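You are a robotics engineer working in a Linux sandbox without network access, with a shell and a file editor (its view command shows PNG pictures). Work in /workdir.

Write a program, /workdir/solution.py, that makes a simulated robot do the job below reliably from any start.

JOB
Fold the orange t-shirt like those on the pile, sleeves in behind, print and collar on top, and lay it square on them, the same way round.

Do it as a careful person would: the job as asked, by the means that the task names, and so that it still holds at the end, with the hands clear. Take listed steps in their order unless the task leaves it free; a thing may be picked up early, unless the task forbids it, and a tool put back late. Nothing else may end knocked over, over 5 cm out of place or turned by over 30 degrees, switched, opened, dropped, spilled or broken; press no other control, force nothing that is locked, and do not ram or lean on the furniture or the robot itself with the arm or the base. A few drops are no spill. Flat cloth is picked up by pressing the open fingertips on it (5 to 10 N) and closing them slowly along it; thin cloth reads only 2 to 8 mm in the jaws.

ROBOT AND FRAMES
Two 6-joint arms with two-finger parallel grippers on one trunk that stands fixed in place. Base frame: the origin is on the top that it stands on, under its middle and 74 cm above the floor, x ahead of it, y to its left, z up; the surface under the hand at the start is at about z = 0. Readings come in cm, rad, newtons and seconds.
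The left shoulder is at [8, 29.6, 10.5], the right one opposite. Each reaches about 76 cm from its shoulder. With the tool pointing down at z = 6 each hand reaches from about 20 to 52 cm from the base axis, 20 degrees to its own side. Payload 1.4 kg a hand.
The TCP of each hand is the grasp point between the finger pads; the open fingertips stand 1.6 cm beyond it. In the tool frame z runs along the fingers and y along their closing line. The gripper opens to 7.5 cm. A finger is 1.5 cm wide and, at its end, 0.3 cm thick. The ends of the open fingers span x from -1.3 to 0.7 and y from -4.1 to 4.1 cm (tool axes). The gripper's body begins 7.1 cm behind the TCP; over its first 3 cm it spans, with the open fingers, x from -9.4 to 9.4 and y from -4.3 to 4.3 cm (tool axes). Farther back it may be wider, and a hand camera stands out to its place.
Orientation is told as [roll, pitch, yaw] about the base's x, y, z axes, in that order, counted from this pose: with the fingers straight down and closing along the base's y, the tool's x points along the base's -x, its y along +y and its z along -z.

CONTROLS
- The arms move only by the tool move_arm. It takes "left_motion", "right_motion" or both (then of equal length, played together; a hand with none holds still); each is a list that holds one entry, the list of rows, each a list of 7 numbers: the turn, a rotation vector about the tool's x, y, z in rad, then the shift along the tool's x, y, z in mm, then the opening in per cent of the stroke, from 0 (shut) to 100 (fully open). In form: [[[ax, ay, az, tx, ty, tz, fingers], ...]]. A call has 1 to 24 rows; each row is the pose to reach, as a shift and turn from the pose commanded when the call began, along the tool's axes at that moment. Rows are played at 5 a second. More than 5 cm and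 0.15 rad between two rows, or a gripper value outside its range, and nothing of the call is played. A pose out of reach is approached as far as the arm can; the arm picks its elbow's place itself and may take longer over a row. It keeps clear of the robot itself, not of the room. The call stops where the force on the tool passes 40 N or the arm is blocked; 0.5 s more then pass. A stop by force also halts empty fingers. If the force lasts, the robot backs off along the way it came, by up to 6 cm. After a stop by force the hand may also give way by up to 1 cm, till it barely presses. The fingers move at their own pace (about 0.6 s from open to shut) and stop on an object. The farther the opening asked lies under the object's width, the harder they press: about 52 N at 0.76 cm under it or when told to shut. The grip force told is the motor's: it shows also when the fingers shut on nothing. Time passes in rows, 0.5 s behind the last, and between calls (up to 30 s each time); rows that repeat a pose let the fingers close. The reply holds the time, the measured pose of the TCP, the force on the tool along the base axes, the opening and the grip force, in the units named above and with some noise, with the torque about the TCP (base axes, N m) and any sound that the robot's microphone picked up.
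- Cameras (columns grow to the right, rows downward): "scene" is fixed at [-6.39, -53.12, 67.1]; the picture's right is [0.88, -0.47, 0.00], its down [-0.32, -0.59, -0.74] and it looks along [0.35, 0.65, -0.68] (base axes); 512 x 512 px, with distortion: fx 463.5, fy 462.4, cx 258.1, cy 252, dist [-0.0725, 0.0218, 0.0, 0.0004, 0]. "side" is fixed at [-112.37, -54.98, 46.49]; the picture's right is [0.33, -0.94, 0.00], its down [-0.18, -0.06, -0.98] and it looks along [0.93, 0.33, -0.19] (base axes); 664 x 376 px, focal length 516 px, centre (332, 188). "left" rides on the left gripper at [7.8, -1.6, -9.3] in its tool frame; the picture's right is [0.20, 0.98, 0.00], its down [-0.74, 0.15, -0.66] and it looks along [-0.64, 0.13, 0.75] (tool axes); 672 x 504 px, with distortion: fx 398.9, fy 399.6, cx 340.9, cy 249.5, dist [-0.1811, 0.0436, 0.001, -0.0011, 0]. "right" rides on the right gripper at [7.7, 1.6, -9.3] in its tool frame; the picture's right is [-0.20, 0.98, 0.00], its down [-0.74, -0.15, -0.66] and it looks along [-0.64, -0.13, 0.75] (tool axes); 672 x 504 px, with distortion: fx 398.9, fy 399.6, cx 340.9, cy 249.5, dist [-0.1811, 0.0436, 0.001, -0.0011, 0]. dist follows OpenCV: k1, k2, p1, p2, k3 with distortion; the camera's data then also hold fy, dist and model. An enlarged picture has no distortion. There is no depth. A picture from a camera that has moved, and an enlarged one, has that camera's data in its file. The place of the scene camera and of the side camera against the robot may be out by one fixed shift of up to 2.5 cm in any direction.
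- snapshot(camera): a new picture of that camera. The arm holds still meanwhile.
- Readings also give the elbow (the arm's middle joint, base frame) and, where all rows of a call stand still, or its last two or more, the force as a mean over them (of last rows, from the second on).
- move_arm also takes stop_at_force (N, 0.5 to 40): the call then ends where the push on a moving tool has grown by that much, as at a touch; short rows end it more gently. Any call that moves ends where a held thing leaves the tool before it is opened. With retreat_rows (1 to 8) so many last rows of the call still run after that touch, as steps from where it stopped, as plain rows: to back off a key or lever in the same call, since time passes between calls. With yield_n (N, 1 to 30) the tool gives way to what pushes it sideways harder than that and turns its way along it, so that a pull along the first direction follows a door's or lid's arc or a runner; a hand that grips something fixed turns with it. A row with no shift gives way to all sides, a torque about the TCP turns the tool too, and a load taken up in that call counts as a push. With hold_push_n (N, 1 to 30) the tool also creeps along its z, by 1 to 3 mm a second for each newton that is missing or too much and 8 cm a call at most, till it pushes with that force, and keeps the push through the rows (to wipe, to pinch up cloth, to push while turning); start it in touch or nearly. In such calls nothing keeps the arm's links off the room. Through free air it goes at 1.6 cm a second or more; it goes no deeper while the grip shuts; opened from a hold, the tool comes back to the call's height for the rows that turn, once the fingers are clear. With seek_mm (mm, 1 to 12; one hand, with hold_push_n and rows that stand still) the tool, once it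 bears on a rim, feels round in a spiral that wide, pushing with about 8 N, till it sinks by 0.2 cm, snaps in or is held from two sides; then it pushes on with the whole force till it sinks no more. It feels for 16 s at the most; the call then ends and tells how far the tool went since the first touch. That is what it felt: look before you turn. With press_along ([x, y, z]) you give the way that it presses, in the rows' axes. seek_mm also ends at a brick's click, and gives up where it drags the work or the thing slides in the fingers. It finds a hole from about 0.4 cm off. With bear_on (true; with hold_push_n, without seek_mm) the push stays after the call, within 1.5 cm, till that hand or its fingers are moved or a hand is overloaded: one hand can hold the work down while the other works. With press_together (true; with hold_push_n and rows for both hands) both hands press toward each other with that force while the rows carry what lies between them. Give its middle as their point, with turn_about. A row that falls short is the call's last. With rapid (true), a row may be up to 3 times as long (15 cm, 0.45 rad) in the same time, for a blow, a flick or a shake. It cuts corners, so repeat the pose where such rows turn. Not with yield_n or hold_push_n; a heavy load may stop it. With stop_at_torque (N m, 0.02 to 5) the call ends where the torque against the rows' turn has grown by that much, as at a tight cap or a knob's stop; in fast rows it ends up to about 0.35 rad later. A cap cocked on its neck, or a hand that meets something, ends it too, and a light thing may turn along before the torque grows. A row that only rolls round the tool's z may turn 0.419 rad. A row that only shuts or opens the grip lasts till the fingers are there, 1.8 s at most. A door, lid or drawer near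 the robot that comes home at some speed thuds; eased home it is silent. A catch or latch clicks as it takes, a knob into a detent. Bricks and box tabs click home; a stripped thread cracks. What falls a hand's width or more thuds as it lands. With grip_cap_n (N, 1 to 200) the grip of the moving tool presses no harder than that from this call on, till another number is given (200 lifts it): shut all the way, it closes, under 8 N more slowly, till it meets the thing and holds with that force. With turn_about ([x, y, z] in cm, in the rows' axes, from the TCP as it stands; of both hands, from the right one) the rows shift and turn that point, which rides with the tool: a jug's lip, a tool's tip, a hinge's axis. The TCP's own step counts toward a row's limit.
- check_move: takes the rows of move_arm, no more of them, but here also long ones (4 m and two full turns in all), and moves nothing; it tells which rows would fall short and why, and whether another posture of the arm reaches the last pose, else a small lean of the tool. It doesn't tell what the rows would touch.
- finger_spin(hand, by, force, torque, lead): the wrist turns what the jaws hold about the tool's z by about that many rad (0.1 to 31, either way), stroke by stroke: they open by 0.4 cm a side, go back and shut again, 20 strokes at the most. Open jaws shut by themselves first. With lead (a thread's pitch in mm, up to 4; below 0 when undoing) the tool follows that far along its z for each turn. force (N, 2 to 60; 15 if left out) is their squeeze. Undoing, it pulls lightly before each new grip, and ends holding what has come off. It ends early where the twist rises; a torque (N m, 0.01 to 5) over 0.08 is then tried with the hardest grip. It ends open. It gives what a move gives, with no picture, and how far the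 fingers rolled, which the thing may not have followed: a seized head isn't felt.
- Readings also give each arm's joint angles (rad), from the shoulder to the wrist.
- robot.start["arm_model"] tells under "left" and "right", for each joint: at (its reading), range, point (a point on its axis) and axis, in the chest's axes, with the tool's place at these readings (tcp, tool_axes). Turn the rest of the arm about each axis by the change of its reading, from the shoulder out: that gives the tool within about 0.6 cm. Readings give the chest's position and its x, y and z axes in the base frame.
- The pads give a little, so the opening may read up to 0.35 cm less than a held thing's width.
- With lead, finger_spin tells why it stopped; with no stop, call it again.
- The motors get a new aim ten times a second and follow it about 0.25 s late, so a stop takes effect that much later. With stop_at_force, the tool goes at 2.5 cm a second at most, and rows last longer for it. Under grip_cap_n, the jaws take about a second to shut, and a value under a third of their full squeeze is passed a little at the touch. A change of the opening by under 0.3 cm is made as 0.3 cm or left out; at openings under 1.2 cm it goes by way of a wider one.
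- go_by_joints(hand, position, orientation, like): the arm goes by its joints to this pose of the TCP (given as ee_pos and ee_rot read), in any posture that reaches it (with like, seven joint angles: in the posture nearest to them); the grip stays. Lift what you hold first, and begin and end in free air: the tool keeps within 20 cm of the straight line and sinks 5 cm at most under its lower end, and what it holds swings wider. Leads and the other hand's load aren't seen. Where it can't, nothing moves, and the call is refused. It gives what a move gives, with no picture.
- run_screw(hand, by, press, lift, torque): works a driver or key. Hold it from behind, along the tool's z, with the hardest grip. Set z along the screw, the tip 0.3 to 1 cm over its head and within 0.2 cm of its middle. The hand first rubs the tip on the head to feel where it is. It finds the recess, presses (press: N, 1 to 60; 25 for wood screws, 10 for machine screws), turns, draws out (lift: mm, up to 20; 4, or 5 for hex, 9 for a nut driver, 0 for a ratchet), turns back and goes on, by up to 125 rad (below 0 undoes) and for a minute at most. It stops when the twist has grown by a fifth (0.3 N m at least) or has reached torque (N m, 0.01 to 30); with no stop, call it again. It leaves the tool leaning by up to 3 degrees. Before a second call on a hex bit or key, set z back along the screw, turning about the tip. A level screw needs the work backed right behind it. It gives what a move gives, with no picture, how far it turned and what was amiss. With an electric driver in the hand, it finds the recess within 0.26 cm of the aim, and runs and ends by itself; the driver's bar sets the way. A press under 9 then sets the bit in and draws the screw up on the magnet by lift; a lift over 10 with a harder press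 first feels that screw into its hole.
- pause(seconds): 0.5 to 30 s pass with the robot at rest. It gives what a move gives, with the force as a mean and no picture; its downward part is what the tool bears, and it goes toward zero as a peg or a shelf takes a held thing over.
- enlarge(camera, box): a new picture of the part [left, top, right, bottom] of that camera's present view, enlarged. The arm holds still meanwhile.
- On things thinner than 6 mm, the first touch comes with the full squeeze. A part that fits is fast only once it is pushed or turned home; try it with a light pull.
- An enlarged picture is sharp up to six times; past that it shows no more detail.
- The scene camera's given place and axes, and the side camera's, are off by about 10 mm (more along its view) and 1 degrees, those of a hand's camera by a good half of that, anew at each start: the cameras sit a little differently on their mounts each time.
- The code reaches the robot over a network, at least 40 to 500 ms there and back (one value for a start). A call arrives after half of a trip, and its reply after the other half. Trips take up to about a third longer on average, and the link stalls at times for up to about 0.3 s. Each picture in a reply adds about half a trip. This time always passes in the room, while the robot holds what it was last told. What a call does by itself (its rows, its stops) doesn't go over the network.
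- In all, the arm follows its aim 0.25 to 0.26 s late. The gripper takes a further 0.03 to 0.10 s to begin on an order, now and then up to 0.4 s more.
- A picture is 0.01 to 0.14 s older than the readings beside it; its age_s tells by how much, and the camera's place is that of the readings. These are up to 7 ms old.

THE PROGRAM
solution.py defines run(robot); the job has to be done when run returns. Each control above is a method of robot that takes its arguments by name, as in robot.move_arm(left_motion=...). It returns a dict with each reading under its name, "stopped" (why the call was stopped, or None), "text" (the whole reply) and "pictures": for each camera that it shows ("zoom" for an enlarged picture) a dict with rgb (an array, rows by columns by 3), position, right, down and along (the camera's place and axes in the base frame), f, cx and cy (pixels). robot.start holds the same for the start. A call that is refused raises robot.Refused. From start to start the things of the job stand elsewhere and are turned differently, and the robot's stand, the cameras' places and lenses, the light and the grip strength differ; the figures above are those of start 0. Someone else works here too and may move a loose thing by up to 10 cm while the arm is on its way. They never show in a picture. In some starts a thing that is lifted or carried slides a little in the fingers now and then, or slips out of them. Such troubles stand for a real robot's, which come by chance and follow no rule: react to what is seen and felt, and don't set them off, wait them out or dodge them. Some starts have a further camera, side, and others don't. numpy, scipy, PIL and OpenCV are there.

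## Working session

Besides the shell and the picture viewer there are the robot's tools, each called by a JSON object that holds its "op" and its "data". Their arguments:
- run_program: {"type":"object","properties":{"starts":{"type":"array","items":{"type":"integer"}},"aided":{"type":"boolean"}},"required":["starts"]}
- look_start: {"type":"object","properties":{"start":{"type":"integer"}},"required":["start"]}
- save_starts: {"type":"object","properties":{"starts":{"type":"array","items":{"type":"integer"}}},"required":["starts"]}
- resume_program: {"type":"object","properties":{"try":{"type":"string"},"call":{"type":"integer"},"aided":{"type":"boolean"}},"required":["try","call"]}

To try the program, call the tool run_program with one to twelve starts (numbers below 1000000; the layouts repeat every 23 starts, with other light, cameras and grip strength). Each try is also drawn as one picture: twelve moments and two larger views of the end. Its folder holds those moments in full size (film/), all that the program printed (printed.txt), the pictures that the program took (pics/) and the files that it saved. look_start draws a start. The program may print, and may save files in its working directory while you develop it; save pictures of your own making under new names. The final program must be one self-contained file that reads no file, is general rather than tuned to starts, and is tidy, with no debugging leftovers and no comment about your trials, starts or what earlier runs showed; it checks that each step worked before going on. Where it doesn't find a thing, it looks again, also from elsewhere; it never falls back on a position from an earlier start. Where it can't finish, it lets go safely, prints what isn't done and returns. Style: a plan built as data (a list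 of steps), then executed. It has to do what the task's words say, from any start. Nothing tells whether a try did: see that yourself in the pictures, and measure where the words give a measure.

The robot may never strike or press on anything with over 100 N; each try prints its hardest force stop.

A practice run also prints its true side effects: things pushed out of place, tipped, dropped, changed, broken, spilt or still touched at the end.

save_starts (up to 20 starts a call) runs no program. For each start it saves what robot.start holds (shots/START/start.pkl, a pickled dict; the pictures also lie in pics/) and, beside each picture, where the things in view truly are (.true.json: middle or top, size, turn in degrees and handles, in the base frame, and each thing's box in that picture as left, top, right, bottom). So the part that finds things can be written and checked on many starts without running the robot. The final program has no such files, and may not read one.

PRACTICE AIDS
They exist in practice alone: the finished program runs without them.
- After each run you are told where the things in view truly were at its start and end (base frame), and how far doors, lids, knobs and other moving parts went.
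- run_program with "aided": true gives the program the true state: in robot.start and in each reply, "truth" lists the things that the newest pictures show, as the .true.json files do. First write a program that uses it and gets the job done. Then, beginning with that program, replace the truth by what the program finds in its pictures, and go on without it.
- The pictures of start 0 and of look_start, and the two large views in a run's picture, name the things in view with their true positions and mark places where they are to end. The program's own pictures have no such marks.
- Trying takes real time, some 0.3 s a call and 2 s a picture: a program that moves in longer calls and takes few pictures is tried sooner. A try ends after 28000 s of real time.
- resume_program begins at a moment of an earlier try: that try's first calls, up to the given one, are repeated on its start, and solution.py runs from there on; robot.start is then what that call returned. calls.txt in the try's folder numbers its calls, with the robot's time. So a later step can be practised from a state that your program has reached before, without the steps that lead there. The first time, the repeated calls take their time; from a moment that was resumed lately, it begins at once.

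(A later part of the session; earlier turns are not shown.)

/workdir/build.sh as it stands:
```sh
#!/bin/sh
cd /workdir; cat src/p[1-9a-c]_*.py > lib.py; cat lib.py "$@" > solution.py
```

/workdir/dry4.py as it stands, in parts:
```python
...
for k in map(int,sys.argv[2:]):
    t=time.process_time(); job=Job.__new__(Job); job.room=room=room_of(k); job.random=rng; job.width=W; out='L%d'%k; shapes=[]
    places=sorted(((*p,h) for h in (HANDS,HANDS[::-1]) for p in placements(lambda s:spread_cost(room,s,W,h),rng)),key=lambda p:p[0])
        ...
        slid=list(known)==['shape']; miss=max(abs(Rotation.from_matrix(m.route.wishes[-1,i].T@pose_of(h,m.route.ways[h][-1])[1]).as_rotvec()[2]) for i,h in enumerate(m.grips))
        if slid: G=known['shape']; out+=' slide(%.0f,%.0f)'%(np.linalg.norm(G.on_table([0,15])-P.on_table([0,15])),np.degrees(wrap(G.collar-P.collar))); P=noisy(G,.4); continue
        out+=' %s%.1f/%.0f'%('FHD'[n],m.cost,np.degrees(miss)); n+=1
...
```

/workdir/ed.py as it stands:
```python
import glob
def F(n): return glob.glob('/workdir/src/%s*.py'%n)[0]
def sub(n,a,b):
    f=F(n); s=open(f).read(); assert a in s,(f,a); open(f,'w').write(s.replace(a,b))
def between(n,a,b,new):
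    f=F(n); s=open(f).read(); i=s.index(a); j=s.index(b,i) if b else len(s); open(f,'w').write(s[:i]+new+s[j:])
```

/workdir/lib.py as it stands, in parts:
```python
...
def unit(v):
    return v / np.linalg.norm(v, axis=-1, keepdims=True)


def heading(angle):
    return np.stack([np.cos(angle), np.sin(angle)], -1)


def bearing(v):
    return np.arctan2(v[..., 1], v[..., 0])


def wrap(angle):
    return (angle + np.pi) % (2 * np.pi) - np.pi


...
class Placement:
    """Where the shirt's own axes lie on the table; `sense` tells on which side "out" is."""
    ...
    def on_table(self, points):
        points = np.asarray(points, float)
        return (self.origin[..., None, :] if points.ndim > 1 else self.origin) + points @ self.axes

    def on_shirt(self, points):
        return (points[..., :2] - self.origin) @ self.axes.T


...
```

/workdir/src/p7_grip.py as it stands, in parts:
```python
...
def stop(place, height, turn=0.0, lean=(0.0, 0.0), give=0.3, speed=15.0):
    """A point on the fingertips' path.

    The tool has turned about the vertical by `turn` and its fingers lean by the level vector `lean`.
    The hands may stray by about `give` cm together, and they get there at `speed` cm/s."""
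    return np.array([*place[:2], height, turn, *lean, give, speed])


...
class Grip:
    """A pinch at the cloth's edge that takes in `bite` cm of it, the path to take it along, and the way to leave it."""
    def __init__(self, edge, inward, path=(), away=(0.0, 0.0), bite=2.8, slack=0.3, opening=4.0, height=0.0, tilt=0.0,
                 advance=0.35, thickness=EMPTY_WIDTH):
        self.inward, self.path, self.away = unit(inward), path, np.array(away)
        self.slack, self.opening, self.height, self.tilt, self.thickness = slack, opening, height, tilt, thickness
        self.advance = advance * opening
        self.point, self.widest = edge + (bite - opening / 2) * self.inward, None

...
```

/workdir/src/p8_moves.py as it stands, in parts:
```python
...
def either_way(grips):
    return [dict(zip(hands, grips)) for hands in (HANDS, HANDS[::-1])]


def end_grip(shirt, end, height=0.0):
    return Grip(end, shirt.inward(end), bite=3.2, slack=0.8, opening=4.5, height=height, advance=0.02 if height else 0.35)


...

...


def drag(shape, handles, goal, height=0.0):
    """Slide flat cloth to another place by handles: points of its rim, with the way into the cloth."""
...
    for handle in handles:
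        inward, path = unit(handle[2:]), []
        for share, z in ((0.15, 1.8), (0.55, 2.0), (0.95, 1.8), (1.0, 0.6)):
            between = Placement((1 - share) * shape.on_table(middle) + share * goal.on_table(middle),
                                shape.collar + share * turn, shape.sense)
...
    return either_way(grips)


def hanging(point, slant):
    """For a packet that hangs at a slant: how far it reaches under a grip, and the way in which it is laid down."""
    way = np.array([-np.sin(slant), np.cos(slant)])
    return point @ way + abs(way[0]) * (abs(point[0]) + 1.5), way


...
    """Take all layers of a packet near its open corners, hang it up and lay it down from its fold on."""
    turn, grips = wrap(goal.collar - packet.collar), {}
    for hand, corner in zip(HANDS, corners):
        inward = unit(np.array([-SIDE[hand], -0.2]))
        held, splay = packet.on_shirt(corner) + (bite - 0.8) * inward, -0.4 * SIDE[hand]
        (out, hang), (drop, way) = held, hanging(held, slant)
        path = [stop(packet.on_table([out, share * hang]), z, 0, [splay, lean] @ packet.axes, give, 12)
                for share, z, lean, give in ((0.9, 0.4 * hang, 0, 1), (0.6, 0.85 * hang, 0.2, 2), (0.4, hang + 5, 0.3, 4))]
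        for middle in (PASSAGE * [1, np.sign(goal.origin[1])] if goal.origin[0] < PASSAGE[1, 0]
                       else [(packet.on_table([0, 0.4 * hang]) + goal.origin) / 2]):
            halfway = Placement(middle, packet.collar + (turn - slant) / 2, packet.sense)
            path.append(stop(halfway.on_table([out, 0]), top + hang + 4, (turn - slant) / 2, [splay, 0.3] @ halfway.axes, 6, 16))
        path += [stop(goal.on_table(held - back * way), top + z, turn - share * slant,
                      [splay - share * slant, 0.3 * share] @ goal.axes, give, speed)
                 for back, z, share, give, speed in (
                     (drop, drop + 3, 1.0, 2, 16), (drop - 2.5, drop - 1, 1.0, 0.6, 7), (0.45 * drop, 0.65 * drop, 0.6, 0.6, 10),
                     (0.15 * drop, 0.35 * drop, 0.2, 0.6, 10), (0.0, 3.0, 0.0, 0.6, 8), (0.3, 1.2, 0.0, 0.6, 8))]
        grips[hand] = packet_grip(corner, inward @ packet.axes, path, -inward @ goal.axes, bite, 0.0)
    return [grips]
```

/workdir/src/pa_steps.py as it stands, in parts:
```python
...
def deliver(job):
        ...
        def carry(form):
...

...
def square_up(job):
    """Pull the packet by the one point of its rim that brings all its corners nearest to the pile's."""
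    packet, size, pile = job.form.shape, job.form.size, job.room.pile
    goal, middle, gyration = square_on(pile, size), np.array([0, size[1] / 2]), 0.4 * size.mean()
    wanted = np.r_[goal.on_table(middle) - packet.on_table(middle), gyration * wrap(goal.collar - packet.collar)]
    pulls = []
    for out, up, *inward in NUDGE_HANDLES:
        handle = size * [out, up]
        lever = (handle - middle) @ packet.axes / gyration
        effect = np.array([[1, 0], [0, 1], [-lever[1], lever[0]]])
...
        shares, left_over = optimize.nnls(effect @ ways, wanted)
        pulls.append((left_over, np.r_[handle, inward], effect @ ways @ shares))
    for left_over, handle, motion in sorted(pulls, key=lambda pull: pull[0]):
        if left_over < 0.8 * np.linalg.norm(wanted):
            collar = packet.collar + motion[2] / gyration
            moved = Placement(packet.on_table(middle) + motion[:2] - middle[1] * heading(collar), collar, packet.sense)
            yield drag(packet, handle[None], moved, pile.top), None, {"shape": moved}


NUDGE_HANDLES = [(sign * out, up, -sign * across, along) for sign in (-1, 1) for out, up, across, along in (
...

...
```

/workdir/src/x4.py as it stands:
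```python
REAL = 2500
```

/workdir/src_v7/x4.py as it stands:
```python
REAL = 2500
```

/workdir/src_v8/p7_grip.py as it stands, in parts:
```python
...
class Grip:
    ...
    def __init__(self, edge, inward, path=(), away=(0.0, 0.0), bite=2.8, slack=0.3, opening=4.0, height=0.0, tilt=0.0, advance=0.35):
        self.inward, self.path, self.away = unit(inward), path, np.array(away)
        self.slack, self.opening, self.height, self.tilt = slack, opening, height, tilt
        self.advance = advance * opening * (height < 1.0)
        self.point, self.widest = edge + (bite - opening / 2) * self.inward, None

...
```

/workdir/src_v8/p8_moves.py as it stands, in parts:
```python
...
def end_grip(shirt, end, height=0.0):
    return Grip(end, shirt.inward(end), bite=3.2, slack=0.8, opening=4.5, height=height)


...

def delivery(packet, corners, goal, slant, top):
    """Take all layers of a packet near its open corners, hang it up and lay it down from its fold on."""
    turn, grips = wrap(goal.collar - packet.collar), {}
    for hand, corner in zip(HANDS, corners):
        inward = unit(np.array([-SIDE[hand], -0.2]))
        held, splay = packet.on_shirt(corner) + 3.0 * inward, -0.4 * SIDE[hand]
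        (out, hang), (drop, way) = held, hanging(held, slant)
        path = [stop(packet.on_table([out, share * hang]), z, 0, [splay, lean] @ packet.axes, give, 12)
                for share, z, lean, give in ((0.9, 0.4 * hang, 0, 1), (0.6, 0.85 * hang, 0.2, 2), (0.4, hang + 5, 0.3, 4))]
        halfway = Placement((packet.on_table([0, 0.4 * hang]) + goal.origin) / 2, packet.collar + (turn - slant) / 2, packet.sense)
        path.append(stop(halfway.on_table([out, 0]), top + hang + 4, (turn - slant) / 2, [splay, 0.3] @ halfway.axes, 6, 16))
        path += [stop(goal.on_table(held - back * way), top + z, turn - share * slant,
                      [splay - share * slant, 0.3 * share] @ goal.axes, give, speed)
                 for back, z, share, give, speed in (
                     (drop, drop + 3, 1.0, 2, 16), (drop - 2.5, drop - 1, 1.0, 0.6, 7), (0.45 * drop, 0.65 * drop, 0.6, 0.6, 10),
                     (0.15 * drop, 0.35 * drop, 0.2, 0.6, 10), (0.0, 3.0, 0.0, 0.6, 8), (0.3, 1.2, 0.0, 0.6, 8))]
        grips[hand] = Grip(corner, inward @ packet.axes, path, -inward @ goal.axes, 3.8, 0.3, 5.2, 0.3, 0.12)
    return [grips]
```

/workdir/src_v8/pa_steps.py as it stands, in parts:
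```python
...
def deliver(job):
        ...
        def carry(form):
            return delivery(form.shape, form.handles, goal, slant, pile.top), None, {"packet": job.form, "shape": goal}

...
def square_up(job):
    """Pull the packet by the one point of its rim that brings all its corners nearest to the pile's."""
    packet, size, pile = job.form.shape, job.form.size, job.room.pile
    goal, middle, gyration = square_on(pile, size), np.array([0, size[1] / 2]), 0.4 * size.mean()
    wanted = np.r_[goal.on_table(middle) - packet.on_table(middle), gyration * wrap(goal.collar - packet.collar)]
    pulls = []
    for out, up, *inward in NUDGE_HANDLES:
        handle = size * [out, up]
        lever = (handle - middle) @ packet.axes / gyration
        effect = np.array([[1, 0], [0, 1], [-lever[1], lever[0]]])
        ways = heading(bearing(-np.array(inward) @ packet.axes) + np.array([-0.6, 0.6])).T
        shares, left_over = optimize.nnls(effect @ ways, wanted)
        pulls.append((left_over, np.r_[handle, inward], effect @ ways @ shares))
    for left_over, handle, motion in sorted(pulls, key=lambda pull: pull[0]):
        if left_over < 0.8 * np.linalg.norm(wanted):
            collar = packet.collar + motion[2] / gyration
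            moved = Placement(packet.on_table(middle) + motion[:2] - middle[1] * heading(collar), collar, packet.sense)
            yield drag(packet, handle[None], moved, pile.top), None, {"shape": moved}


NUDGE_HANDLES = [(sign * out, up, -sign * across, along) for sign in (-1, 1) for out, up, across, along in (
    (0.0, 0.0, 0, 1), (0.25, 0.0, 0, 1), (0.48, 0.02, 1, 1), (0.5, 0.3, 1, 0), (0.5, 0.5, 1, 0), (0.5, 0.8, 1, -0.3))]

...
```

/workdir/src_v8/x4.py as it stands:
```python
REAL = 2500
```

View /workdir/v/m.png

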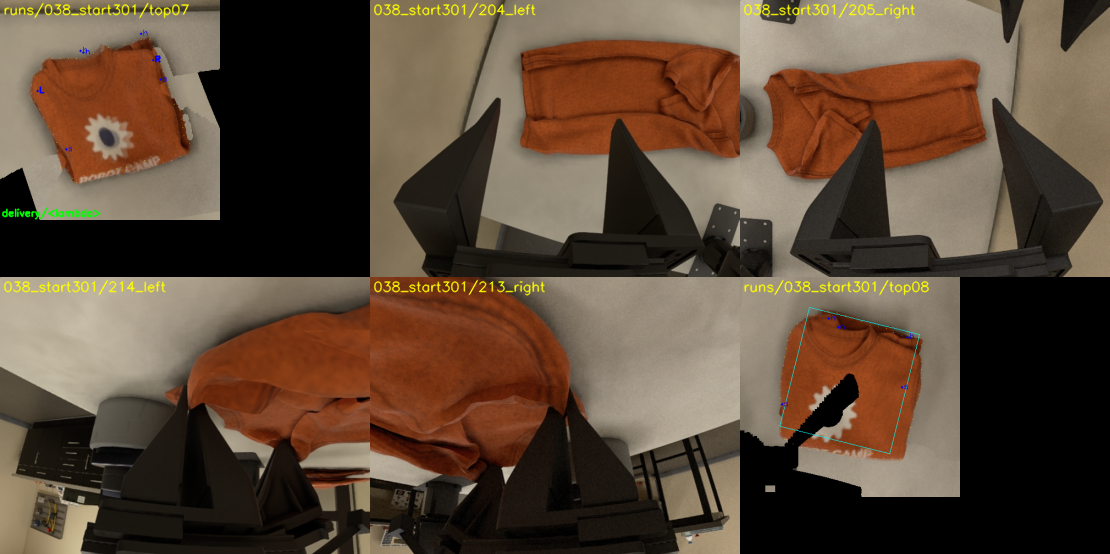

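```bash
cd /workdir && python - <<'E'
from ed import *
sub('p7','self.advance = advance * opening * (height < 1.0)','self.advance = advance * opening')
sub('p8','slack=0.8, opening=4.5, height=height)','slack=0.8, opening=4.5, height=height, advance=0.02 if height else 0.35)')
between('p8','def drag(','def hanging','''def packet_grip(edge, inward, path, away, bite, height):
    """The grip that takes all layers of a packet at its side."""
    return Grip(edge, inward, path, away, bite, 0.3, bite + 1.5, height + 0.3, 0.08 if height else 0.12, thickness=0.45)


def drag(shape, handles, goal, height=0.0):
    """Slide flat cloth to another place by handles: points of its rim, with the way into the cloth."""
    turn, middle, grips = wrap(goal.collar - shape.collar), handles[:, :2].mean(0), []
    for handle in handles:
        inward, path = unit(handle[2:]), []
        for share, z in ((0.15, 1.8), (0.55, 2.0), (0.95, 1.8), (1.0, 0.6)):
            between = Placement((1 - share) * shape.on_table(middle) + share * goal.on_table(middle),
                                shape.collar + share * turn, shape.sense)
            path.append(stop(between.on_table(handle[:2] + (3.0 if height else 2.2) * inward - middle),
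                             1.15 * height + z, share * turn, speed=10))
        hold = shape.on_table(handle[:2]), inward @ shape.axes, path, -inward @ goal.axes
        grips.append(packet_grip(*hold, 4.0, height) if height else Grip(*hold, slack=0.5))
    return either_way(grips)


''')
sub('p8','def delivery(packet, corners, goal, slant, top):','def delivery(packet, corners, goal, slant, top, bite=3.8):')
sub('p8','packet.on_shirt(corner) + 3.0 * inward,','packet.on_shirt(corner) + (bite - 0.8) * inward,')
sub('p8','Grip(corner, inward @ packet.axes, path, -inward @ goal.axes, 3.8, 0.3, 5.2, 0.3, 0.12)','packet_grip(corner, inward @ packet.axes, path, -inward @ goal.axes, bite, 0.0)')
sub('pa','''            return delivery(form.shape, form.handles, goal, slant, pile.top), None, {"packet": job.form, "shape": goal}''','''            return (delivery(form.shape, form.handles, goal, slant, pile.top, 4.8 if job.balked else 3.8), None,
                    {"packet": job.form, "shape": goal})''')
sub('pa','ways = heading(bearing(-np.array(inward) @ packet.axes) + np.array([-0.6, 0.6])).T','ways = heading(bearing(lever) + np.array([-0.7, 0.7])).T')
sub('pa','(0.0, 0.0, 0, 1), (0.25, 0.0, 0, 1), (0.48, 0.02, 1, 1), (0.5, 0.3, 1, 0), (0.5, 0.5, 1, 0), (0.5, 0.8, 1, -0.3))]','(0.25, 0.0, 0, 1), (0.5, 0.15, 1, 0), (0.5, 0.33, 1, 0), (0.5, 0.5, 1, 0), (0.5, 0.65, 1, 0), (0.5, 0.8, 1, -0.2))]')
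E
grep -n "W=\|W =\|20\.6" dry2.py | head; export OMP_NUM_THREADS=1; ./build.sh; python dry4.py 1 1 12 21 9 6 > /tmp/d1.txt 2>&1 & python dry4.py 2 2 5 10 13 16 21 > /tmp/d2.txt 2>&1; wait; cat /tmp/d[12].txt; cat dry2.py | cut -c1-220
```

```text
5:k=int(sys.argv[1]); rng=np.random.default_rng(int(sys.argv[2])); rb=fake.Fake(k); R=rooms.room_of(k); W=20.6
Traceback (most recent call last):
  File "/workdir/dry4.py", line 18, in <module>
    for options,cov,known in PLAN[n+1].propose(job):
                             ~~~~~~~~~~~~~~~~~^^^^^
  File "/workdir/lib.py", line 2014, in here_or_elsewhere
    if least < easy + 1.5 * job.tries:
                            ^^^^^^^^^
AttributeError: 'Job' object has no attribute 'tries'
Traceback (most recent call last):
  File "/workdir/dry4.py", line 18, in <module>
    for options,cov,known in PLAN[n+1].propose(job):
                             ~~~~~~~~~~~~~~~~~^^^^^
  File "/workdir/lib.py", line 2014, in here_or_elsewhere
    if least < easy + 1.5 * job.tries:
                            ^^^^^^^^^
AttributeError: 'Job' object has no attribute 'tries'
# whole-program dry run with a kinematic robot and scripted shapes:  dry2.py layout seed
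import os,sys; os.makedirs('/tmp/dry/%s'%sys.argv[1],exist_ok=True); os.chdir('/tmp/dry/%s'%sys.argv[1]); os.system('rm -f *')
import fake,solution as S,numpy as np,pickle,time,rooms
from solution import Placement,heading,PATTERN,inside
k=int(sys.argv[1]); rng=np.random.default_rng(int(sys.argv[2])); rb=fake.Fake(k); R=rooms.room_of(k); W=20.6
def cached(n,place):
    o=pickle.load(open('/workdir/cache/009_start%s.pkl'%n,'rb')); return place(o['rim'][::5])
c=np.array(rb.start['truth'][0]['centre'][:2]); st={'poly':cached('2_look0',lambda r:r-r.mean(0)+c),'gear':None,'P':None}
def noisy(P,s=1.0):
    c=P.on_table([0,15]); a=P.collar+s*0.05*rng.normal(); return Placement(c+s*1.2*rng.normal(size=2)-15*heading(a),a,P.sense)
def cm(views,grid,h,pile=None):
    m=inside(st['poly'],grid.points)
    if h>4: m|=R.pile.distance(grid.points)<0
    if st['gear'] is not None: m&=np.linalg.norm(grid.points-st['gear'],axis=-1)>4
    return 1.0*m,np.ones(m.shape,bool)
S.cloth_map=cm; S.find_marks=lambda v,sh,h:S.at_height(st['P'].on_table([[0,7.5],[0,21.5]]),h) if st.get('sh') is PACK else None; S.crease_area=lambda *a:0; S.find_pile=lambda *a:None
S.Outline.rim_at=lambda s,h:np.array([s.rim]*len(h))
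def survey(arms,eyes): vars(arms.room).update(vars(R)); return c
S.survey=survey
STRIP=np.clip(PATTERN,[-W/2,-9],[W/2,99]); PACK=S.CORNERS*[W,22.8]; last={}
for n in "lay_out side_fold half_fold drag delivery".split():
    def g(*a,f=getattr(S,n),n=n): o=f(*a); [setattr(q,'last',(n,a)) for G in o for q in G.values()]; o.name=n+'/'+sys._getframe(1).f_code.co_name; return o
    setattr(S,n,g)
perform=S.perform
def perf(arms,move):
    res=perform(arms,move); n,a=next(iter(move.grips.values())).last; gear=None; P=st['P']; sh=st.get('sh')
    if n=='lay_out':
        P=noisy(a[1]); f=rng.choice([-1,1])
        if len(a[0])==1: sh=cached('2_look1',lambda r:(r-r.mean(0))[:,::-1]-[24,0])
        elif a[2] is S.FOLD_LINE_DROPS: P=Placement(P.on_table([-W/2,-22.3]),P.collar,P.sense); sh=np.minimum(PATTERN,[W/2,99]); st['up']=not st.get('up',rng.random()<.5); gear=[-3,25] if st['up'] else None
        elif rng.random()<0.6: sh=(PATTERN-[5,18])@np.array([[.641,.767],[-.767,.641]])*[1,f]; sh=sh[sh[:,0]<1]
        else: sh=np.minimum(PATTERN[:,::-1]-[36,0],[1,99])
    if n=='side_fold': sh=STRIP
    if n=='half_fold': P=noisy(S.folded(P),.7); sh=PACK
    if n=='drag': sh=a[0].on_shirt(st['poly']) if a[0].collar==0 else sh; P=noisy(a[2],.4)
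    if n=='delivery': P=noisy(a[2],1.5)
    if sh is PACK: gear=[0,7.5]
    st.update(P=P,sh=sh,poly=P.on_table(sh),gear=None if gear is None else P.on_table(gear)); return res
S.perform=perf
S.MOST_MOVES=18; t=time.time(); S.run(rb); print(open('brief.txt').read() if len(sys.argv)>3 else 'L%d '%k+' '.join(l.split()[1].split('/')[l.split()[1].startswith('lay_out')]+':'+l.split('after ')[1].split()[0] if l.sta
```

```bash
cd /workdir && sed -i 's/job.width=W;/job.width=W; job.tries=0; job.balked=[];/; s/P=noisy(G,.4); continue/P=noisy(G,.4); job.tries+=1; continue/; s/; n+=1$/; n+=1; job.tries=0/' dry4.py; sed -i 's/W=20.6/W=19.0/; s/PACK=S.CORNERS\*\[W,22.8\]/PACK=S.CORNERS*[W+1.5,22.8]/' dry2.py; export OMP_NUM_THREADS=1; python dry4.py 1 1 12 21 9 6 > /tmp/d1.txt 2>&1 & python dry4.py 2 2 5 10 13 16 21 > /tmp/d2.txt 2>&1; wait; cat /tmp/d[12].txt; echo 'REAL=3900' > src/x4.py; ./build.sh src/dev2.py src/x4.py; (python dry2.py 21 1; python dry2.py 9 2) > /tmp/d1.txt 2>&1 & (python dry2.py 1 3; python dry2.py 5 4) > /tmp/d2.txt 2>&1; wait; cat /tmp/d[12].txt | cut -c1-600
```

```text
L1 F0.2/2 slide(21,-55) H1.7/9 slide(6,-29) slide(1,-3) D1.8/14 short 0.1 cpu20
L12 F0.2/2 slide(22,-74) H1.5/11 slide(2,-19) D1.5/12 short 0.0 cpu15
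L21 F0.2/2 slide(23,-70) H1.6/11 slide(3,-25) D2.0/13 short 1.2 cpu15
L9 F0.2/3 slide(17,-105) slide(5,-12) H2.2/5 D3.3/5 short 1.4 cpu6
L6 F0.2/2 slide(28,-78) H1.6/7 D2.4/2 short 0.0 cpu6
L2 F0.2/6 slide(10,-20) H1.5/6 D1.4/12 short 2.7 cpu11
L5 F0.4/7 slide(27,-80) H1.7/10 D2.0/1 short 0.0 cpu6
L10 F0.3/4 H2.1/6 slide(13,-44) D0.4/1 short 0.0 cpu7
L13 F0.1/1 slide(25,-63) H1.8/17 D0.6/1 short 0.0 cpu7
L16 F0.7/5 slide(23,-100) H1.6/21 slide(3,-2) D2.1/6 short 0.0 cpu7
L21 F0.2/2 slide(24,-65) H2.2/6 slide(5,-29) slide(1,-6) D1.9/26 short 1.2 cpu14
L21 string_out:0 string_out:0 stretch:0 lay_by_side:1 lay_by_side:0 lay_by_side:0 side_fold:1 turn/miss/lean 24/-0/0 9/3/8 packet [19.  46.4] fill 1.00 beyond 0.5 drag:3 turn/miss/lean -77/-6/8 -77/-3/36 packet [18.9 46.4] fill 1.00 beyond 0.6 drag:2 turn/miss/lean -5/-2/16 -5/-6/24 packet [19.  46.4] fill 1.00 beyond 0.5 half_fold:1 turn/miss/lean 87/21/16 -24/6/16 packet [20.5 22.8] fill 1.00 beyond 0.4 [-0.2  7.5] [ 0.5 21.5] crease 0.0 drag:3 turn/miss/lean -8/-1/16 -8/1/0 packet [20.5 22.7] fill 1.00 beyond 0.5 [0.2 7.5] [-0.5 21.5] crease 0.0 delivery:1 turn/miss/lean -48/6/14 -48/12/17 
L9 string_out:0 string_out:0 stretch:0 lay_by_side:4 lay_by_side:4 side_fold:1 turn/miss/lean 24/-8/8 -71/-5/0 packet [18.9 46.3] fill 1.01 beyond 0.6 drag:2 turn/miss/lean 33/2/0 33/2/0 packet [18.9 46.5] fill 1.00 beyond 0.4 half_fold:1 turn/miss/lean 87/6/16 -87/-1/36 packet [20.5 22.7] fill 1.01 beyond 0.6 [-0.2  7.5] [ 0.6 21.4] crease 0.0 drag:2 turn/miss/lean 16/2/16 16/5/0 packet [20.5 22.8] fill 1.00 beyond 0.2 [0.1 7.5] [-0.2 21.5] crease 0.0 delivery:1 turn/miss/lean 68/-10/17 68/-6/7 !! A move had to be broken off: a pinch took too little cloth. packet [20.5 22.8] fill 1.00 beyond 
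L1 string_out:0 string_out:0 stretch:0 lay_by_side:4 lay_by_side:4 side_fold:1 turn/miss/lean 86/8/16 9/4/0 packet [19.  46.4] fill 1.00 beyond 0.4 drag:2 turn/miss/lean 71/0/12 71/-15/32 packet [19.  46.3] fill 1.00 beyond 0.6 half_fold:1 turn/miss/lean 87/20/20 -24/-1/24 packet [20.5 22.7] fill 1.00 beyond 0.5 [-0.2  7.5] [ 0.5 21.4] crease 0.0 drag:3 turn/miss/lean -1/-0/12 -1/2/0 packet [20.4 22.8] fill 1.00 beyond 0.3 [0.  7.5] [-0.3 21.5] crease 0.0 delivery:1 turn/miss/lean -26/-12/17 -26/12/17 !! A move had to be broken off: a pinch took too little cloth. packet [20.4 22.8] fill 1.00 b
L5 string_out:4 string_out:0 stretch:0 lay_by_side:2 lay_by_side:1 drag:16 turn/miss/lean -1/10/4 -1/0/0 lay_by_side:1 side_fold:1 turn/miss/lean -24/23/12 -9/6/0 packet [18.9 46.4] fill 1.00 beyond 0.6 drag:8 turn/miss/lean 121/6/12 121/-1/4 packet [19.  46.4] fill 1.00 beyond 0.4 half_fold:1 turn/miss/lean -87/-22/24 24/-16/20 packet [20.5 22.8] fill 1.00 beyond 0.4 [0.2 7.5] [-0.4 21.5] crease 0.0 drag:2 turn/miss/lean 22/-1/0 22/3/16 packet [20.4 22.8] fill 1.00 beyond 0.4 [0.1 7.5] [-0.4 21.5] crease 0.0 delivery:1 turn/miss/lean 9/-1/25 9/-0/14 !! A move had to be broken off: a pinch too
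```

```bash
cd /workdir && grep -n "width" fake.py | cut -c1-200
```

```text
21:                s.c[h]=q;n=i+1; s.st[h+'_width']=max(0.3,round(r[6]*.075,2))
```

```bash
cd /workdir && sed -i 's/max(0.3,round/max(0.6,round/' fake.py; export OMP_NUM_THREADS=1; (python dry2.py 21 1 v; python dry2.py 9 2 v) > /tmp/d1.txt 2>&1 & (python dry2.py 1 3 v; python dry2.py 2 4 v) > /tmp/d2.txt 2>&1; wait; cat /tmp/d[12].txt | grep -E "^  >|!!|Error|File|NO MOVE|^#" | sed -E 's/ \[.*cost//; s/after.*//; s/^ +> //' | tr '\n' ' ' | cut -c1-2500
```

```text
lay_out/string_out 0.3  lay_out/string_out 0.7  lay_out/stretch 0.5  lay_out/lay_by_side 2.2  lay_out/lay_by_side 0.9  lay_out/lay_by_side 0.9  side_fold/fold 0.3  drag/here_or_elsewhere 1.9  drag/here_or_elsewhere 0.9  half_fold/fold 1.5  drag/here_or_elsewhere 0.5  delivery/carry 2.1  drag/square_up 0.1    !! The shirt is folded and lies square on the pile. lay_out/string_out 1.4  lay_out/string_out 0.6  lay_out/stretch 0.5  lay_out/lay_by_side 0.9  lay_out/lay_by_side 0.9  side_fold/fold 0.2  drag/here_or_elsewhere 0.1  half_fold/fold 2.6  drag/here_or_elsewhere 0.6  delivery/carry 1.2  drag/square_up 0.3    !! The shirt is folded and lies square on the pile. lay_out/string_out 0.3  lay_out/string_out 0.6  lay_out/stretch 0.5  lay_out/lay_by_side 1.3  lay_out/lay_by_side 0.8  side_fold/fold 0.4  drag/here_or_elsewhere 1.9  half_fold/fold 1.7  drag/here_or_elsewhere 0.4  delivery/carry 2.0    !! The shirt is folded and lies square on the pile. lay_out/string_out 0.6  lay_out/string_out 0.4  lay_out/stretch 0.5  lay_out/lay_by_side 13.3  lay_out/lay_by_side 0.8  lay_out/lay_by_side 0.8  side_fold/fold 0.2  drag/here_or_elsewhere 0.2  half_fold/fold 1.6  delivery/carry 1.3  drag/square_up 0.0  drag/square_up 0.0    !! The shirt is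 folded and lies square on the pile. 
```

```bash
cd /workdir && rm -rf src_v8 && cp -r src src_v8 && ./build.sh src/dev2.py src/x4.py && tail -2 solution.py && df -h /workdir | tail -1
```

```text
    except Exception: SPY.say(traceback.format_exc())
REAL=3900
/dev/vda        252G   15G   68G  18% /
```

{"op": "run_program", "data": {"starts": [423,420,416,415,426,435,419,424,431,432,418,417], "aided": true}}

```text
start 423: the program ran to its end; ended at 1043 s after 672 calls; force stops 0; side effects: none; picture: runs/042_start423/film.png
truly, at the start (base frame, cm): orange t-shirt middle [16.2, -4.9, 2.6], its own corners (two of the hem, then the upper outer ends) [[11.4, -6.4, 0.2], [17.6, -5.5, 2.7], [3.6, -4.3, 0.2], [19.5, -13.0, 0.1]], the middle of its top edge [15.5, 7.7, 0.3], 20% lying open; folded orange t-shirt middle [50.5, -45.1, 3.1], turned -28.0 degrees; folded orange t-shirt middle [49.7, -44.6, 1.0], turned -31.0 degrees
truly, at the end (base frame, cm): orange t-shirt middle [17.9, -15.9, 1.7], its own corners (two of the hem, then the upper outer ends) [[23.6, -40.5, 0.5], [28.4, -26.4, 0.1], [20.2, -13.4, 2.4], [27.9, -11.0, 0.1]], the middle of its top edge [10.3, 5.1, 2.2], 35% lying open

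start 420: the program ran to its end; ended at 1146 s after 540 calls; force stops 0; side effects: none; picture: runs/042_start420/film.png
truly, at the start (base frame, cm): orange t-shirt middle [17.8, -8.1, 2.6], its own corners (two of the hem, then the upper outer ends) [[13.3, -10.3, 0.2], [19.3, -8.5, 2.7], [5.3, -9.5, 0.2], [22.4, -15.6, 0.1]], the middle of its top edge [15.1, 4.2, 0.3], 20% lying open; folded orange t-shirt middle [51.2, -37.1, 3.1], turned -17.0 degrees; folded orange t-shirt middle [50.8, -37.2, 1.0], turned -19.0 degrees
truly, at the end (base frame, cm): orange t-shirt middle [22.7, -11.1, 0.7], its own corners (two of the hem, then the upper outer ends) [[38.6, 9.2, 0.7], [48.6, -19.5, 0.2], [21.7, -38.0, 1.0], [7.1, 11.4, 0.8]], the middle of its top edge [21.1, -11.2, 0.6], 68% lying open; folded orange t-shirt middle [51.3, -38.5, 3.1], turned -23.0 degrees; folded orange t-shirt middle [50.8, -37.5, 1.0], turned -21.0 degrees

start 416: the program ran to its end; ended at 717 s after 414 calls; force stops 0; side effects: none; picture: runs/042_start416/film.png
truly, at the start (base frame, cm): orange t-shirt middle [19.9, -1.0, 2.6], its own corners (two of the hem, then the upper outer ends) [[15.3, 0.6, 0.2], [20.7, -2.3, 2.7], [10.2, 7.0, 0.2], [17.8, -9.5, 0.1]], the middle of its top edge [27.0, 9.5, 0.3], 20% lying open; folded orange t-shirt middle [23.3, -51.9, 3.1], turned -107.0 degrees; folded orange t-shirt middle [23.2, -51.6, 1.0], turned -109.0 degrees
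truly, at the end (base frame, cm): orange t-shirt middle [21.7, -50.8, 5.6], its own corners (two of the hem, then the upper outer ends) [[34.9, -48.1, 4.8], [32.4, -57.8, 5.1], [18.5, -50.7, 6.1], [26.0, -44.0, 6.4]], the middle of its top edge [31.9, -54.7, 5.3], 27% lying open; folded orange t-shirt middle [23.3, -51.9, 3.1], turned -107.0 degrees; folded orange t-shirt middle [23.2, -51.6, 1.0], turned -109.0 degrees

start 415: the program ran to its end; ended at 591 s after 385 calls; force stops 0; side effects: none; picture: runs/042_start415/film.png
truly, at the start (base frame, cm): orange t-shirt middle [23.8, 13.0, 2.6], its own corners (two of the hem, then the upper outer ends) [[23.3, 18.0, 0.2], [23.0, 11.8, 2.7], [27.0, 25.2, 0.2], [15.2, 11.4, 0.1]], the middle of its top edge [36.3, 11.1, 0.3], 20% lying open
truly, at the end (base frame, cm): orange t-shirt middle [-19.3, -19.9, 5.4], its own corners (two of the hem, then the upper outer ends) [[-8.5, -22.3, 5.1], [-10.5, -33.2, 3.9], [-22.8, -21.4, 5.2], [-18.0, -14.4, 6.0]], the middle of its top edge [-8.1, -23.8, 4.9], 29% lying open; folded orange t-shirt middle [-19.2, -19.8, 3.1], turned -105.0 degrees; folded orange t-shirt middle [-19.3, -19.3, 1.0], turned -107.0 degrees

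start 426: the program ran to its end; ended at 1035 s after 550 calls; force stops 0; side effects: none; picture: runs/042_start426/film.png
truly, at the start (base frame, cm): orange t-shirt middle [22.9, 15.1, 2.6], its own corners (two of the hem, then the upper outer ends) [[19.4, 18.7, 0.2], [23.0, 13.6, 2.7], [17.8, 26.6, 0.2], [17.1, 8.5, 0.1]], the middle of its top edge [33.9, 21.2, 0.3], 20% lying open
truly, at the end (base frame, cm): orange t-shirt middle [24.5, 19.5, 0.6], its own corners (two of the hem, then the upper outer ends) [[12.2, -8.2, 1.8], [35.9, 13.5, 1.0], [18.7, 47.0, 2.2], [44.2, 5.4, 1.0]], the middle of its top edge [36.2, 32.9, 0.3], 62% lying open

start 435: the program ran to its end; ended at 1132 s after 617 calls; force stops 0; side effects: none; picture: runs/042_start435/film.png
truly, at the start (base frame, cm): orange t-shirt middle [21.0, 18.4, 2.6], its own corners (two of the hem, then the upper outer ends) [[18.3, 22.5, 0.2], [20.8, 16.8, 2.7], [18.2, 30.6, 0.2], [14.0, 13.0, 0.1]], the middle of its top edge [32.9, 22.3, 0.3], 20% lying open
truly, at the end (base frame, cm): orange t-shirt middle [28.5, 19.6, 0.9], its own corners (two of the hem, then the upper outer ends) [[23.6, 0.5, 0.6], [29.2, -1.7, 0.2], [47.3, 14.8, 0.8], [27.2, 36.1, 1.4]], the middle of its top edge [31.7, 37.4, 0.6], 66% lying open

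start 419: the program ran to its end; ended at 1226 s after 663 calls; force stops 0; side effects: camp pile was pushed out of place; picture: runs/042_start419/film.png
truly, at the start (base frame, cm): orange t-shirt middle [20.6, -12.6, 2.6], its own corners (two of the hem, then the upper outer ends) [[15.8, -13.8, 0.2], [22.0, -13.3, 2.7], [8.1, -11.1, 0.2], [23.3, -21.0, 0.1]], the middle of its top edge [20.9, -0.1, 0.3], 20% lying open; folded orange t-shirt middle [44.2, -28.5, 3.1], turned -63.0 degrees; folded orange t-shirt middle [43.9, -28.3, 1.0], turned -65.0 degrees
truly, at the end (base frame, cm): orange t-shirt middle [38.6, -1.4, 0.8], its own corners (two of the hem, then the upper outer ends) [[25.7, -28.1, 0.7], [11.9, 0.1, 0.4], [35.1, 11.4, 3.3], [43.7, 2.1, 0.8]], the middle of its top edge [57.6, 5.4, 2.7], 62% lying open; folded orange t-shirt middle [58.4, -30.1, 3.1], turned -109.0 degrees; folded orange t-shirt middle [56.9, -28.9, 1.0], turned -105.0 degrees

start 424: the program ran to its end; ended at 976 s after 617 calls; force stops 0; side effects: none; picture: runs/042_start424/film.png
truly, at the start (base frame, cm): orange t-shirt middle [21.9, 6.8, 2.6], its own corners (two of the hem, then the upper outer ends) [[17.9, 9.8, 0.2], [22.2, 5.3, 2.7], [15.2, 17.4, 0.2], [17.2, -0.6, 0.1]], the middle of its top edge [31.8, 14.5, 0.3], 20% lying open; folded orange t-shirt middle [29.3, -27.9, 3.1], turned -109.0 degrees; folded orange t-shirt middle [29.1, -27.5, 1.0], turned -111.0 degrees
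truly, at the end (base frame, cm): orange t-shirt middle [27.7, -27.4, 5.5], its own corners (two of the hem, then the upper outer ends) [[37.5, -29.9, 5.1], [36.5, -33.4, 4.9], [26.0, -26.6, 4.9], [28.6, -23.4, 5.5]], the middle of its top edge [39.9, -31.0, 4.3], 28% lying open; folded orange t-shirt middle [29.3, -27.9, 3.1], turned -109.0 degrees; folded orange t-shirt middle [29.1, -27.5, 1.0], turned -111.0 degrees

start 431: the program ran to its end; ended at 1127 s after 636 calls; force stops 0; side effects: none; picture: runs/042_start431/film.png
truly, at the start (base frame, cm): orange t-shirt middle [19.1, -13.9, 2.6], its own corners (two of the hem, then the upper outer ends) [[14.1, -14.3, 0.2], [20.3, -14.8, 2.7], [6.9, -10.5, 0.2], [20.5, -22.6, 0.1]], the middle of its top edge [21.3, -1.5, 0.3], 20% lying open; folded orange t-shirt middle [52.3, -37.1, 3.1], turned -30.0 degrees; folded orange t-shirt middle [51.6, -36.5, 1.0], turned -33.0 degrees
truly, at the end (base frame, cm): orange t-shirt middle [30.6, -3.8, 1.8], its own corners (two of the hem, then the upper outer ends) [[26.4, 23.0, 0.3], [28.1, 5.0, 0.4], [37.9, -9.9, 0.1], [31.1, -3.2, 0.1]], the middle of its top edge [26.2, -16.3, 0.3], 31% lying open

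start 432: the program ran to its end; ended at 1051 s after 671 calls; force stops 0; side effects: none; picture: runs/042_start432/film.png
truly, at the start (base frame, cm): orange t-shirt middle [20.2, -7.0, 2.6], its own corners (two of the hem, then the upper outer ends) [[15.3, -7.3, 0.2], [21.4, -7.9, 2.7], [8.1, -3.4, 0.2], [21.6, -15.7, 0.1]], the middle of its top edge [22.6, 5.4, 0.3], 20% lying open; folded orange t-shirt middle [40.6, -39.7, 3.1], turned -18.0 degrees; folded orange t-shirt middle [40.2, -39.7, 1.0], turned -21.0 degrees
truly, at the end (base frame, cm): orange t-shirt middle [20.1, -17.0, 1.3], its own corners (two of the hem, then the upper outer ends) [[16.2, 3.7, 0.2], [21.8, 4.8, 0.7], [22.4, -31.7, 0.1], [15.6, -35.4, 1.1]], the middle of its top edge [33.8, -27.2, 1.7], 42% lying open; folded orange t-shirt middle [40.6, -39.7, 3.1], turned -18.0 degrees; folded orange t-shirt middle [40.2, -39.7, 1.0], turned -21.0 degrees

start 418: the program ran to its end; ended at 689 s after 370 calls; force stops 0; side effects: none; picture: runs/042_start418/film.png
truly, at the start (base frame, cm): orange t-shirt middle [12.8, 2.8, 2.6], its own corners (two of the hem, then the upper outer ends) [[8.1, 4.3, 0.2], [13.6, 1.5, 2.7], [2.9, 10.5, 0.2], [10.9, -5.8, 0.1]], the middle of its top edge [19.5, 13.5, 0.3], 20% lying open; folded orange t-shirt middle [27.2, -49.5, 3.1], turned -86.0 degrees; folded orange t-shirt middle [27.2, -49.0, 1.0], turned -89.0 degrees
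truly, at the end (base frame, cm): orange t-shirt middle [25.8, -49.7, 5.8], its own corners (two of the hem, then the upper outer ends) [[36.1, -46.1, 5.5], [35.1, -48.8, 4.7], [24.7, -48.4, 5.6], [27.8, -41.0, 6.0]], the middle of its top edge [37.4, -48.6, 4.8], 25% lying open; folded orange t-shirt middle [27.3, -49.1, 3.1], turned -85.0 degrees; folded orange t-shirt middle [27.4, -48.5, 1.0], turned -88.0 degrees

start 417: the program ran to its end; ended at 1070 s after 678 calls; force stops 0; side effects: none; picture: runs/042_start417/film.png
truly, at the start (base frame, cm): orange t-shirt middle [18.9, -8.0, 2.6], its own corners (two of the hem, then the upper outer ends) [[14.0, -9.0, 0.2], [20.3, -8.7, 2.7], [6.4, -6.2, 0.2], [21.5, -16.4, 0.1]], the middle of its top edge [19.4, 4.6, 0.3], 20% lying open; folded orange t-shirt middle [42.2, -31.5, 3.1], turned -37.0 degrees; folded orange t-shirt middle [41.6, -30.8, 1.0], turned -39.0 degrees
truly, at the end (base frame, cm): orange t-shirt middle [18.4, -3.5, 0.7], its own corners (two of the hem, then the upper outer ends) [[43.6, -9.4, 0.6], [27.5, 20.7, 0.8], [3.8, 12.3, 2.4], [22.7, -29.3, 0.1]], the middle of its top edge [22.2, -2.8, 0.7], 64% lying open
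```

```bash
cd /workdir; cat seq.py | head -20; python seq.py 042
```

```text
import sys,glob,re
ab={'lay_out/string_out':'S','lay_out/stretch':'X','lay_out/lay_by_side':'T','drag/fetch':'fetch','drag/slide':'slide','side_fold/fold':'FOLD','half_fold/fold':'HALF','delivery/<lambda>':'DELIVER','drag/here_or_elsewhere':'slide','drag/square_up':'NUDGE'}
for d in sorted(glob.glob('runs/%s_start*'%sys.argv[1]),key=lambda d:int(d.split('start')[1])):
    k=int(d.split('start')[1]); o='%d(L%d):'%(k,k%23); n=0
    for l in open(d+'/brief.txt'):
        w=l.split()
        if not w: continue
        if w[0]=='LOOK': n=int(w[1]); real=w[4]
        elif w[0]=='>': o+=' %d%s'%(n,ab.get(w[1],w[1].split('/')[0]))
        elif w[0]=='span': o+='%.0f'%float(w[1])
        elif w[0]=='sides': o+=' (%s%s)'%(w[1][2:],w[2])
        elif w[0]=='ok': o+=' ['+w[1][3:]+']'
        elif w[0]=='!!': o+=' !'+l.split(':')[-1].strip()[:22].replace(' ','_')
        elif w[0] in('NO','Traceback'): o+=' '+w[0]
    print(o,real)
415(L1): 0S 1S 2X !a_pinch_took_too_littl44 3X49 4X53 (69n4) 5T41 (84n2) 6T42 [half_open] 7FOLD [strip] 8slide [strip] 9HALF [packet] 10slide [packet] 12delivery [stacked] 13NUDGE 13NUDGE [stacked] 14NUDGE 14NUDGE [stacked] 15NUDGE [square] !!!_The_shirt_is_folded real=2183
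416(L2): 0S 1S 2X45 (85n1) 3T41 (76n2) 4T43 (84n3) 5T42 (79n1) 6S 7S 8X44 9X54 (82n2) 10T44 (91n1) 11T41 (90n1) 12T41 [half_open] 13FOLD [strip] 14slide [strip] 15HALF [packet] 16delivery !a_pinch_took_too_littl [packet] 17delivery [stacked] 18NUDGE [stacked] 19NUDGE [square] !!!_The_shirt_is_folded real=2736
417(L3): 0S 1S 2X42 (62n2) 3T42 [half_open] 4FOLD [strip] 5slide [strip] 6HALF [packet] 8slide [packet] 9delivery !a_pinch_took_too_littl 11S 12S 13X48 14X28 15X52 (88n2) 16T46 (92n1) 17fetch (91n1) 18T43 (88n2) 19T42 [half_open] 20FOLD [strip] 21slide [strip] 22slide [strip] 23HALF 25S 26S 27X48 28X40 (62n8) 29T42 30S 31S !a_pinch_took_too_littl 32S 33X44 34X34 35X !a_pinch_took_too_littl39 36X47 real=3967
418(L4): 0S 1S 2X !a_pinch_took_too_littl39 3X44 4X49 (63n42) 5T42 (71n9) 6S 7S 8X54 (90n2) 9T46 (91n1) 10T42 (87n1) 11T42 (89n1) 12T42 [half_open] 13FOLD [strip] 14slide [strip] 15HALF [packet] 16delivery !a_pinch_took_too_littl [packet] 17delivery [stacked] [square] !!!_The_shirt_is_folded real=2450
419(L5): 0S 1S 2X49 3X53 (79n2) 4T46 (90n1) 5fetch (93n1) 6T42 (92n2) 7T41 [half_open] 8FOLD [strip] 9slide !a_pinch_took_too_littl [strip] 10slide [strip] 11HALF 13S 14S 15X43 (59n22) 16T43 (63n1) 17S 18S 19X54 (83n2) 20T46 (89n1) 21fetch (89n1) 22T42 (89n2) 23T41 (88n2) 24T42 (89n2) 25S 26S 27X47 (60n2) 28X49 29X46 30X49 (59n9) 31T42 real=3981
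420(L6): 0S 1S 2X44 (68n2) 3T42 (90n2) 4T41 [half_open] 5FOLD [strip] 6slide 8S 9S 10X41 (77n1) 11T43 (85n0) 12T42 (90n1) 13T41 (90n1) 14T41 (93n1) 15T41 (89n2) 16S 17S 18X49 19X48 (66n44) 20T45 (75n3) 21fetch (76n4) 22T44 (76n2) 23S 24S 25X !a_pinch_took_too_littl35 26X41 (77n1) 27fetch 28X50 29X53 real=4001
423(L9): 0S 1S 2X45 3X48 (60n36) 4T46 (88n1) 5T45 (84n1) 6T42 (83n1) 7S 8S 9X52 (65n2) 10T45 (77n1) 11T42 (79n1) 12S 13S 14X52 15X49 16X52 17X54 18X50 19X54 20X52 21S 22S 23X51 24X54 (74n3) 25T45 (89n1) 26T43 (81n0) 27T42 (84n2) 28S 29S 30X49 31X49 32X50 real=4005
424(L10): 0S 1S 2X44 3X54 (81n2) 4fetch (79n2) 5T43 (64n1) 6S 7S 8X48 9X53 (89n2) 10T45 (91n1) 11T42 (88n2) 12T42 (88n1) 13T42 (88n3) 14S 15S 16X48 17X46 (71n2) 18T42 (88n1) 19T42 (89n1) 20T42 (90n1) 21T42 [half_open] 22FOLD [strip] 23HALF [packet] 24slide [packet] 26delivery !a_pinch_took_too_littl [packet] 27delivery [stacked] 28NUDGE [stacked] 29NUDGE [square] !!!_The_shirt_is_folded real=3541
426(L12): 0S 1S 2X52 (72n4) 3T42 [half_open] 4FOLD [strip] 5slide [strip] 6slide [strip] 7HALF [packet] NO 8S 9S 10X45 11X53 (88n2) 12T44 (94n1) 13T42 [half_open] 14FOLD [strip] 15slide [strip] 16HALF [packet] NO 17S 18S 19X43 (82n0) 20T41 [half_open] 21FOLD [strip] 22slide [strip] 23HALF [packet] NO 24S 25S 26X51 27X55 real=3908
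431(L17): 0S 1S 2X53 (60n2) 3T45 (62n11) 4S 5S 6X !a_pinch_took_too_littl42 7X51 8X53 (60n12) 9T43 10S 11S 12X44 13X47 14X43 15X !a_pinch_took_too_littl35 16X !a_pinch_took_too_littl34 17X31 18X47 (60n0) 19T42 20S 21S 22X47 (63n10) 23T43 24S 25S 26X52 27X54 (82n2) 28T45 (92n2) 29T43 (92n1) 30T43 [half_open] 31FOLD [strip] 32slide 34S 35S real=3995
432(L18): 0S 1S 2X47 3X52 4X50 5X54 (89n1) 6T47 (90n2) 7fetch (92n2) 8T43 (62n46) 9S 10S 11X53 (81n1) 12T44 (69n3) 13S 14S 15X !a_pinch_took_too_littl43 16X46 17X49 18X28 19S 20S 21X !a_pinch_took_too_littl40 22X48 23X53 24X53 25X !a_pinch_took_too_littl40 26X !a_pinch_took_too_littl39 27X 27X 27X 27X 27X49 (59n1) 28X43 (58n39) 29T47 (85n2) 30fetch (87n2) 31fetch (73n2) 32S 33S 34X46 real=3945
435(L21): 0S 1S 2X50 (79n1) 3T45 (64n8) 4S 5S 6X48 7X53 8X52 9X52 10X52 11X52 12X50 13S 14S 15X41 (74n1) 16T42 (67n1) 17S 18S 19X54 (85n1) 20T45 (92n2) 21T42 [half_open] 22FOLD [strip] 23slide 25S 26S 27X50 (64n4) 28T40 (68n3) 29S 30S 31X44 real=3962
```

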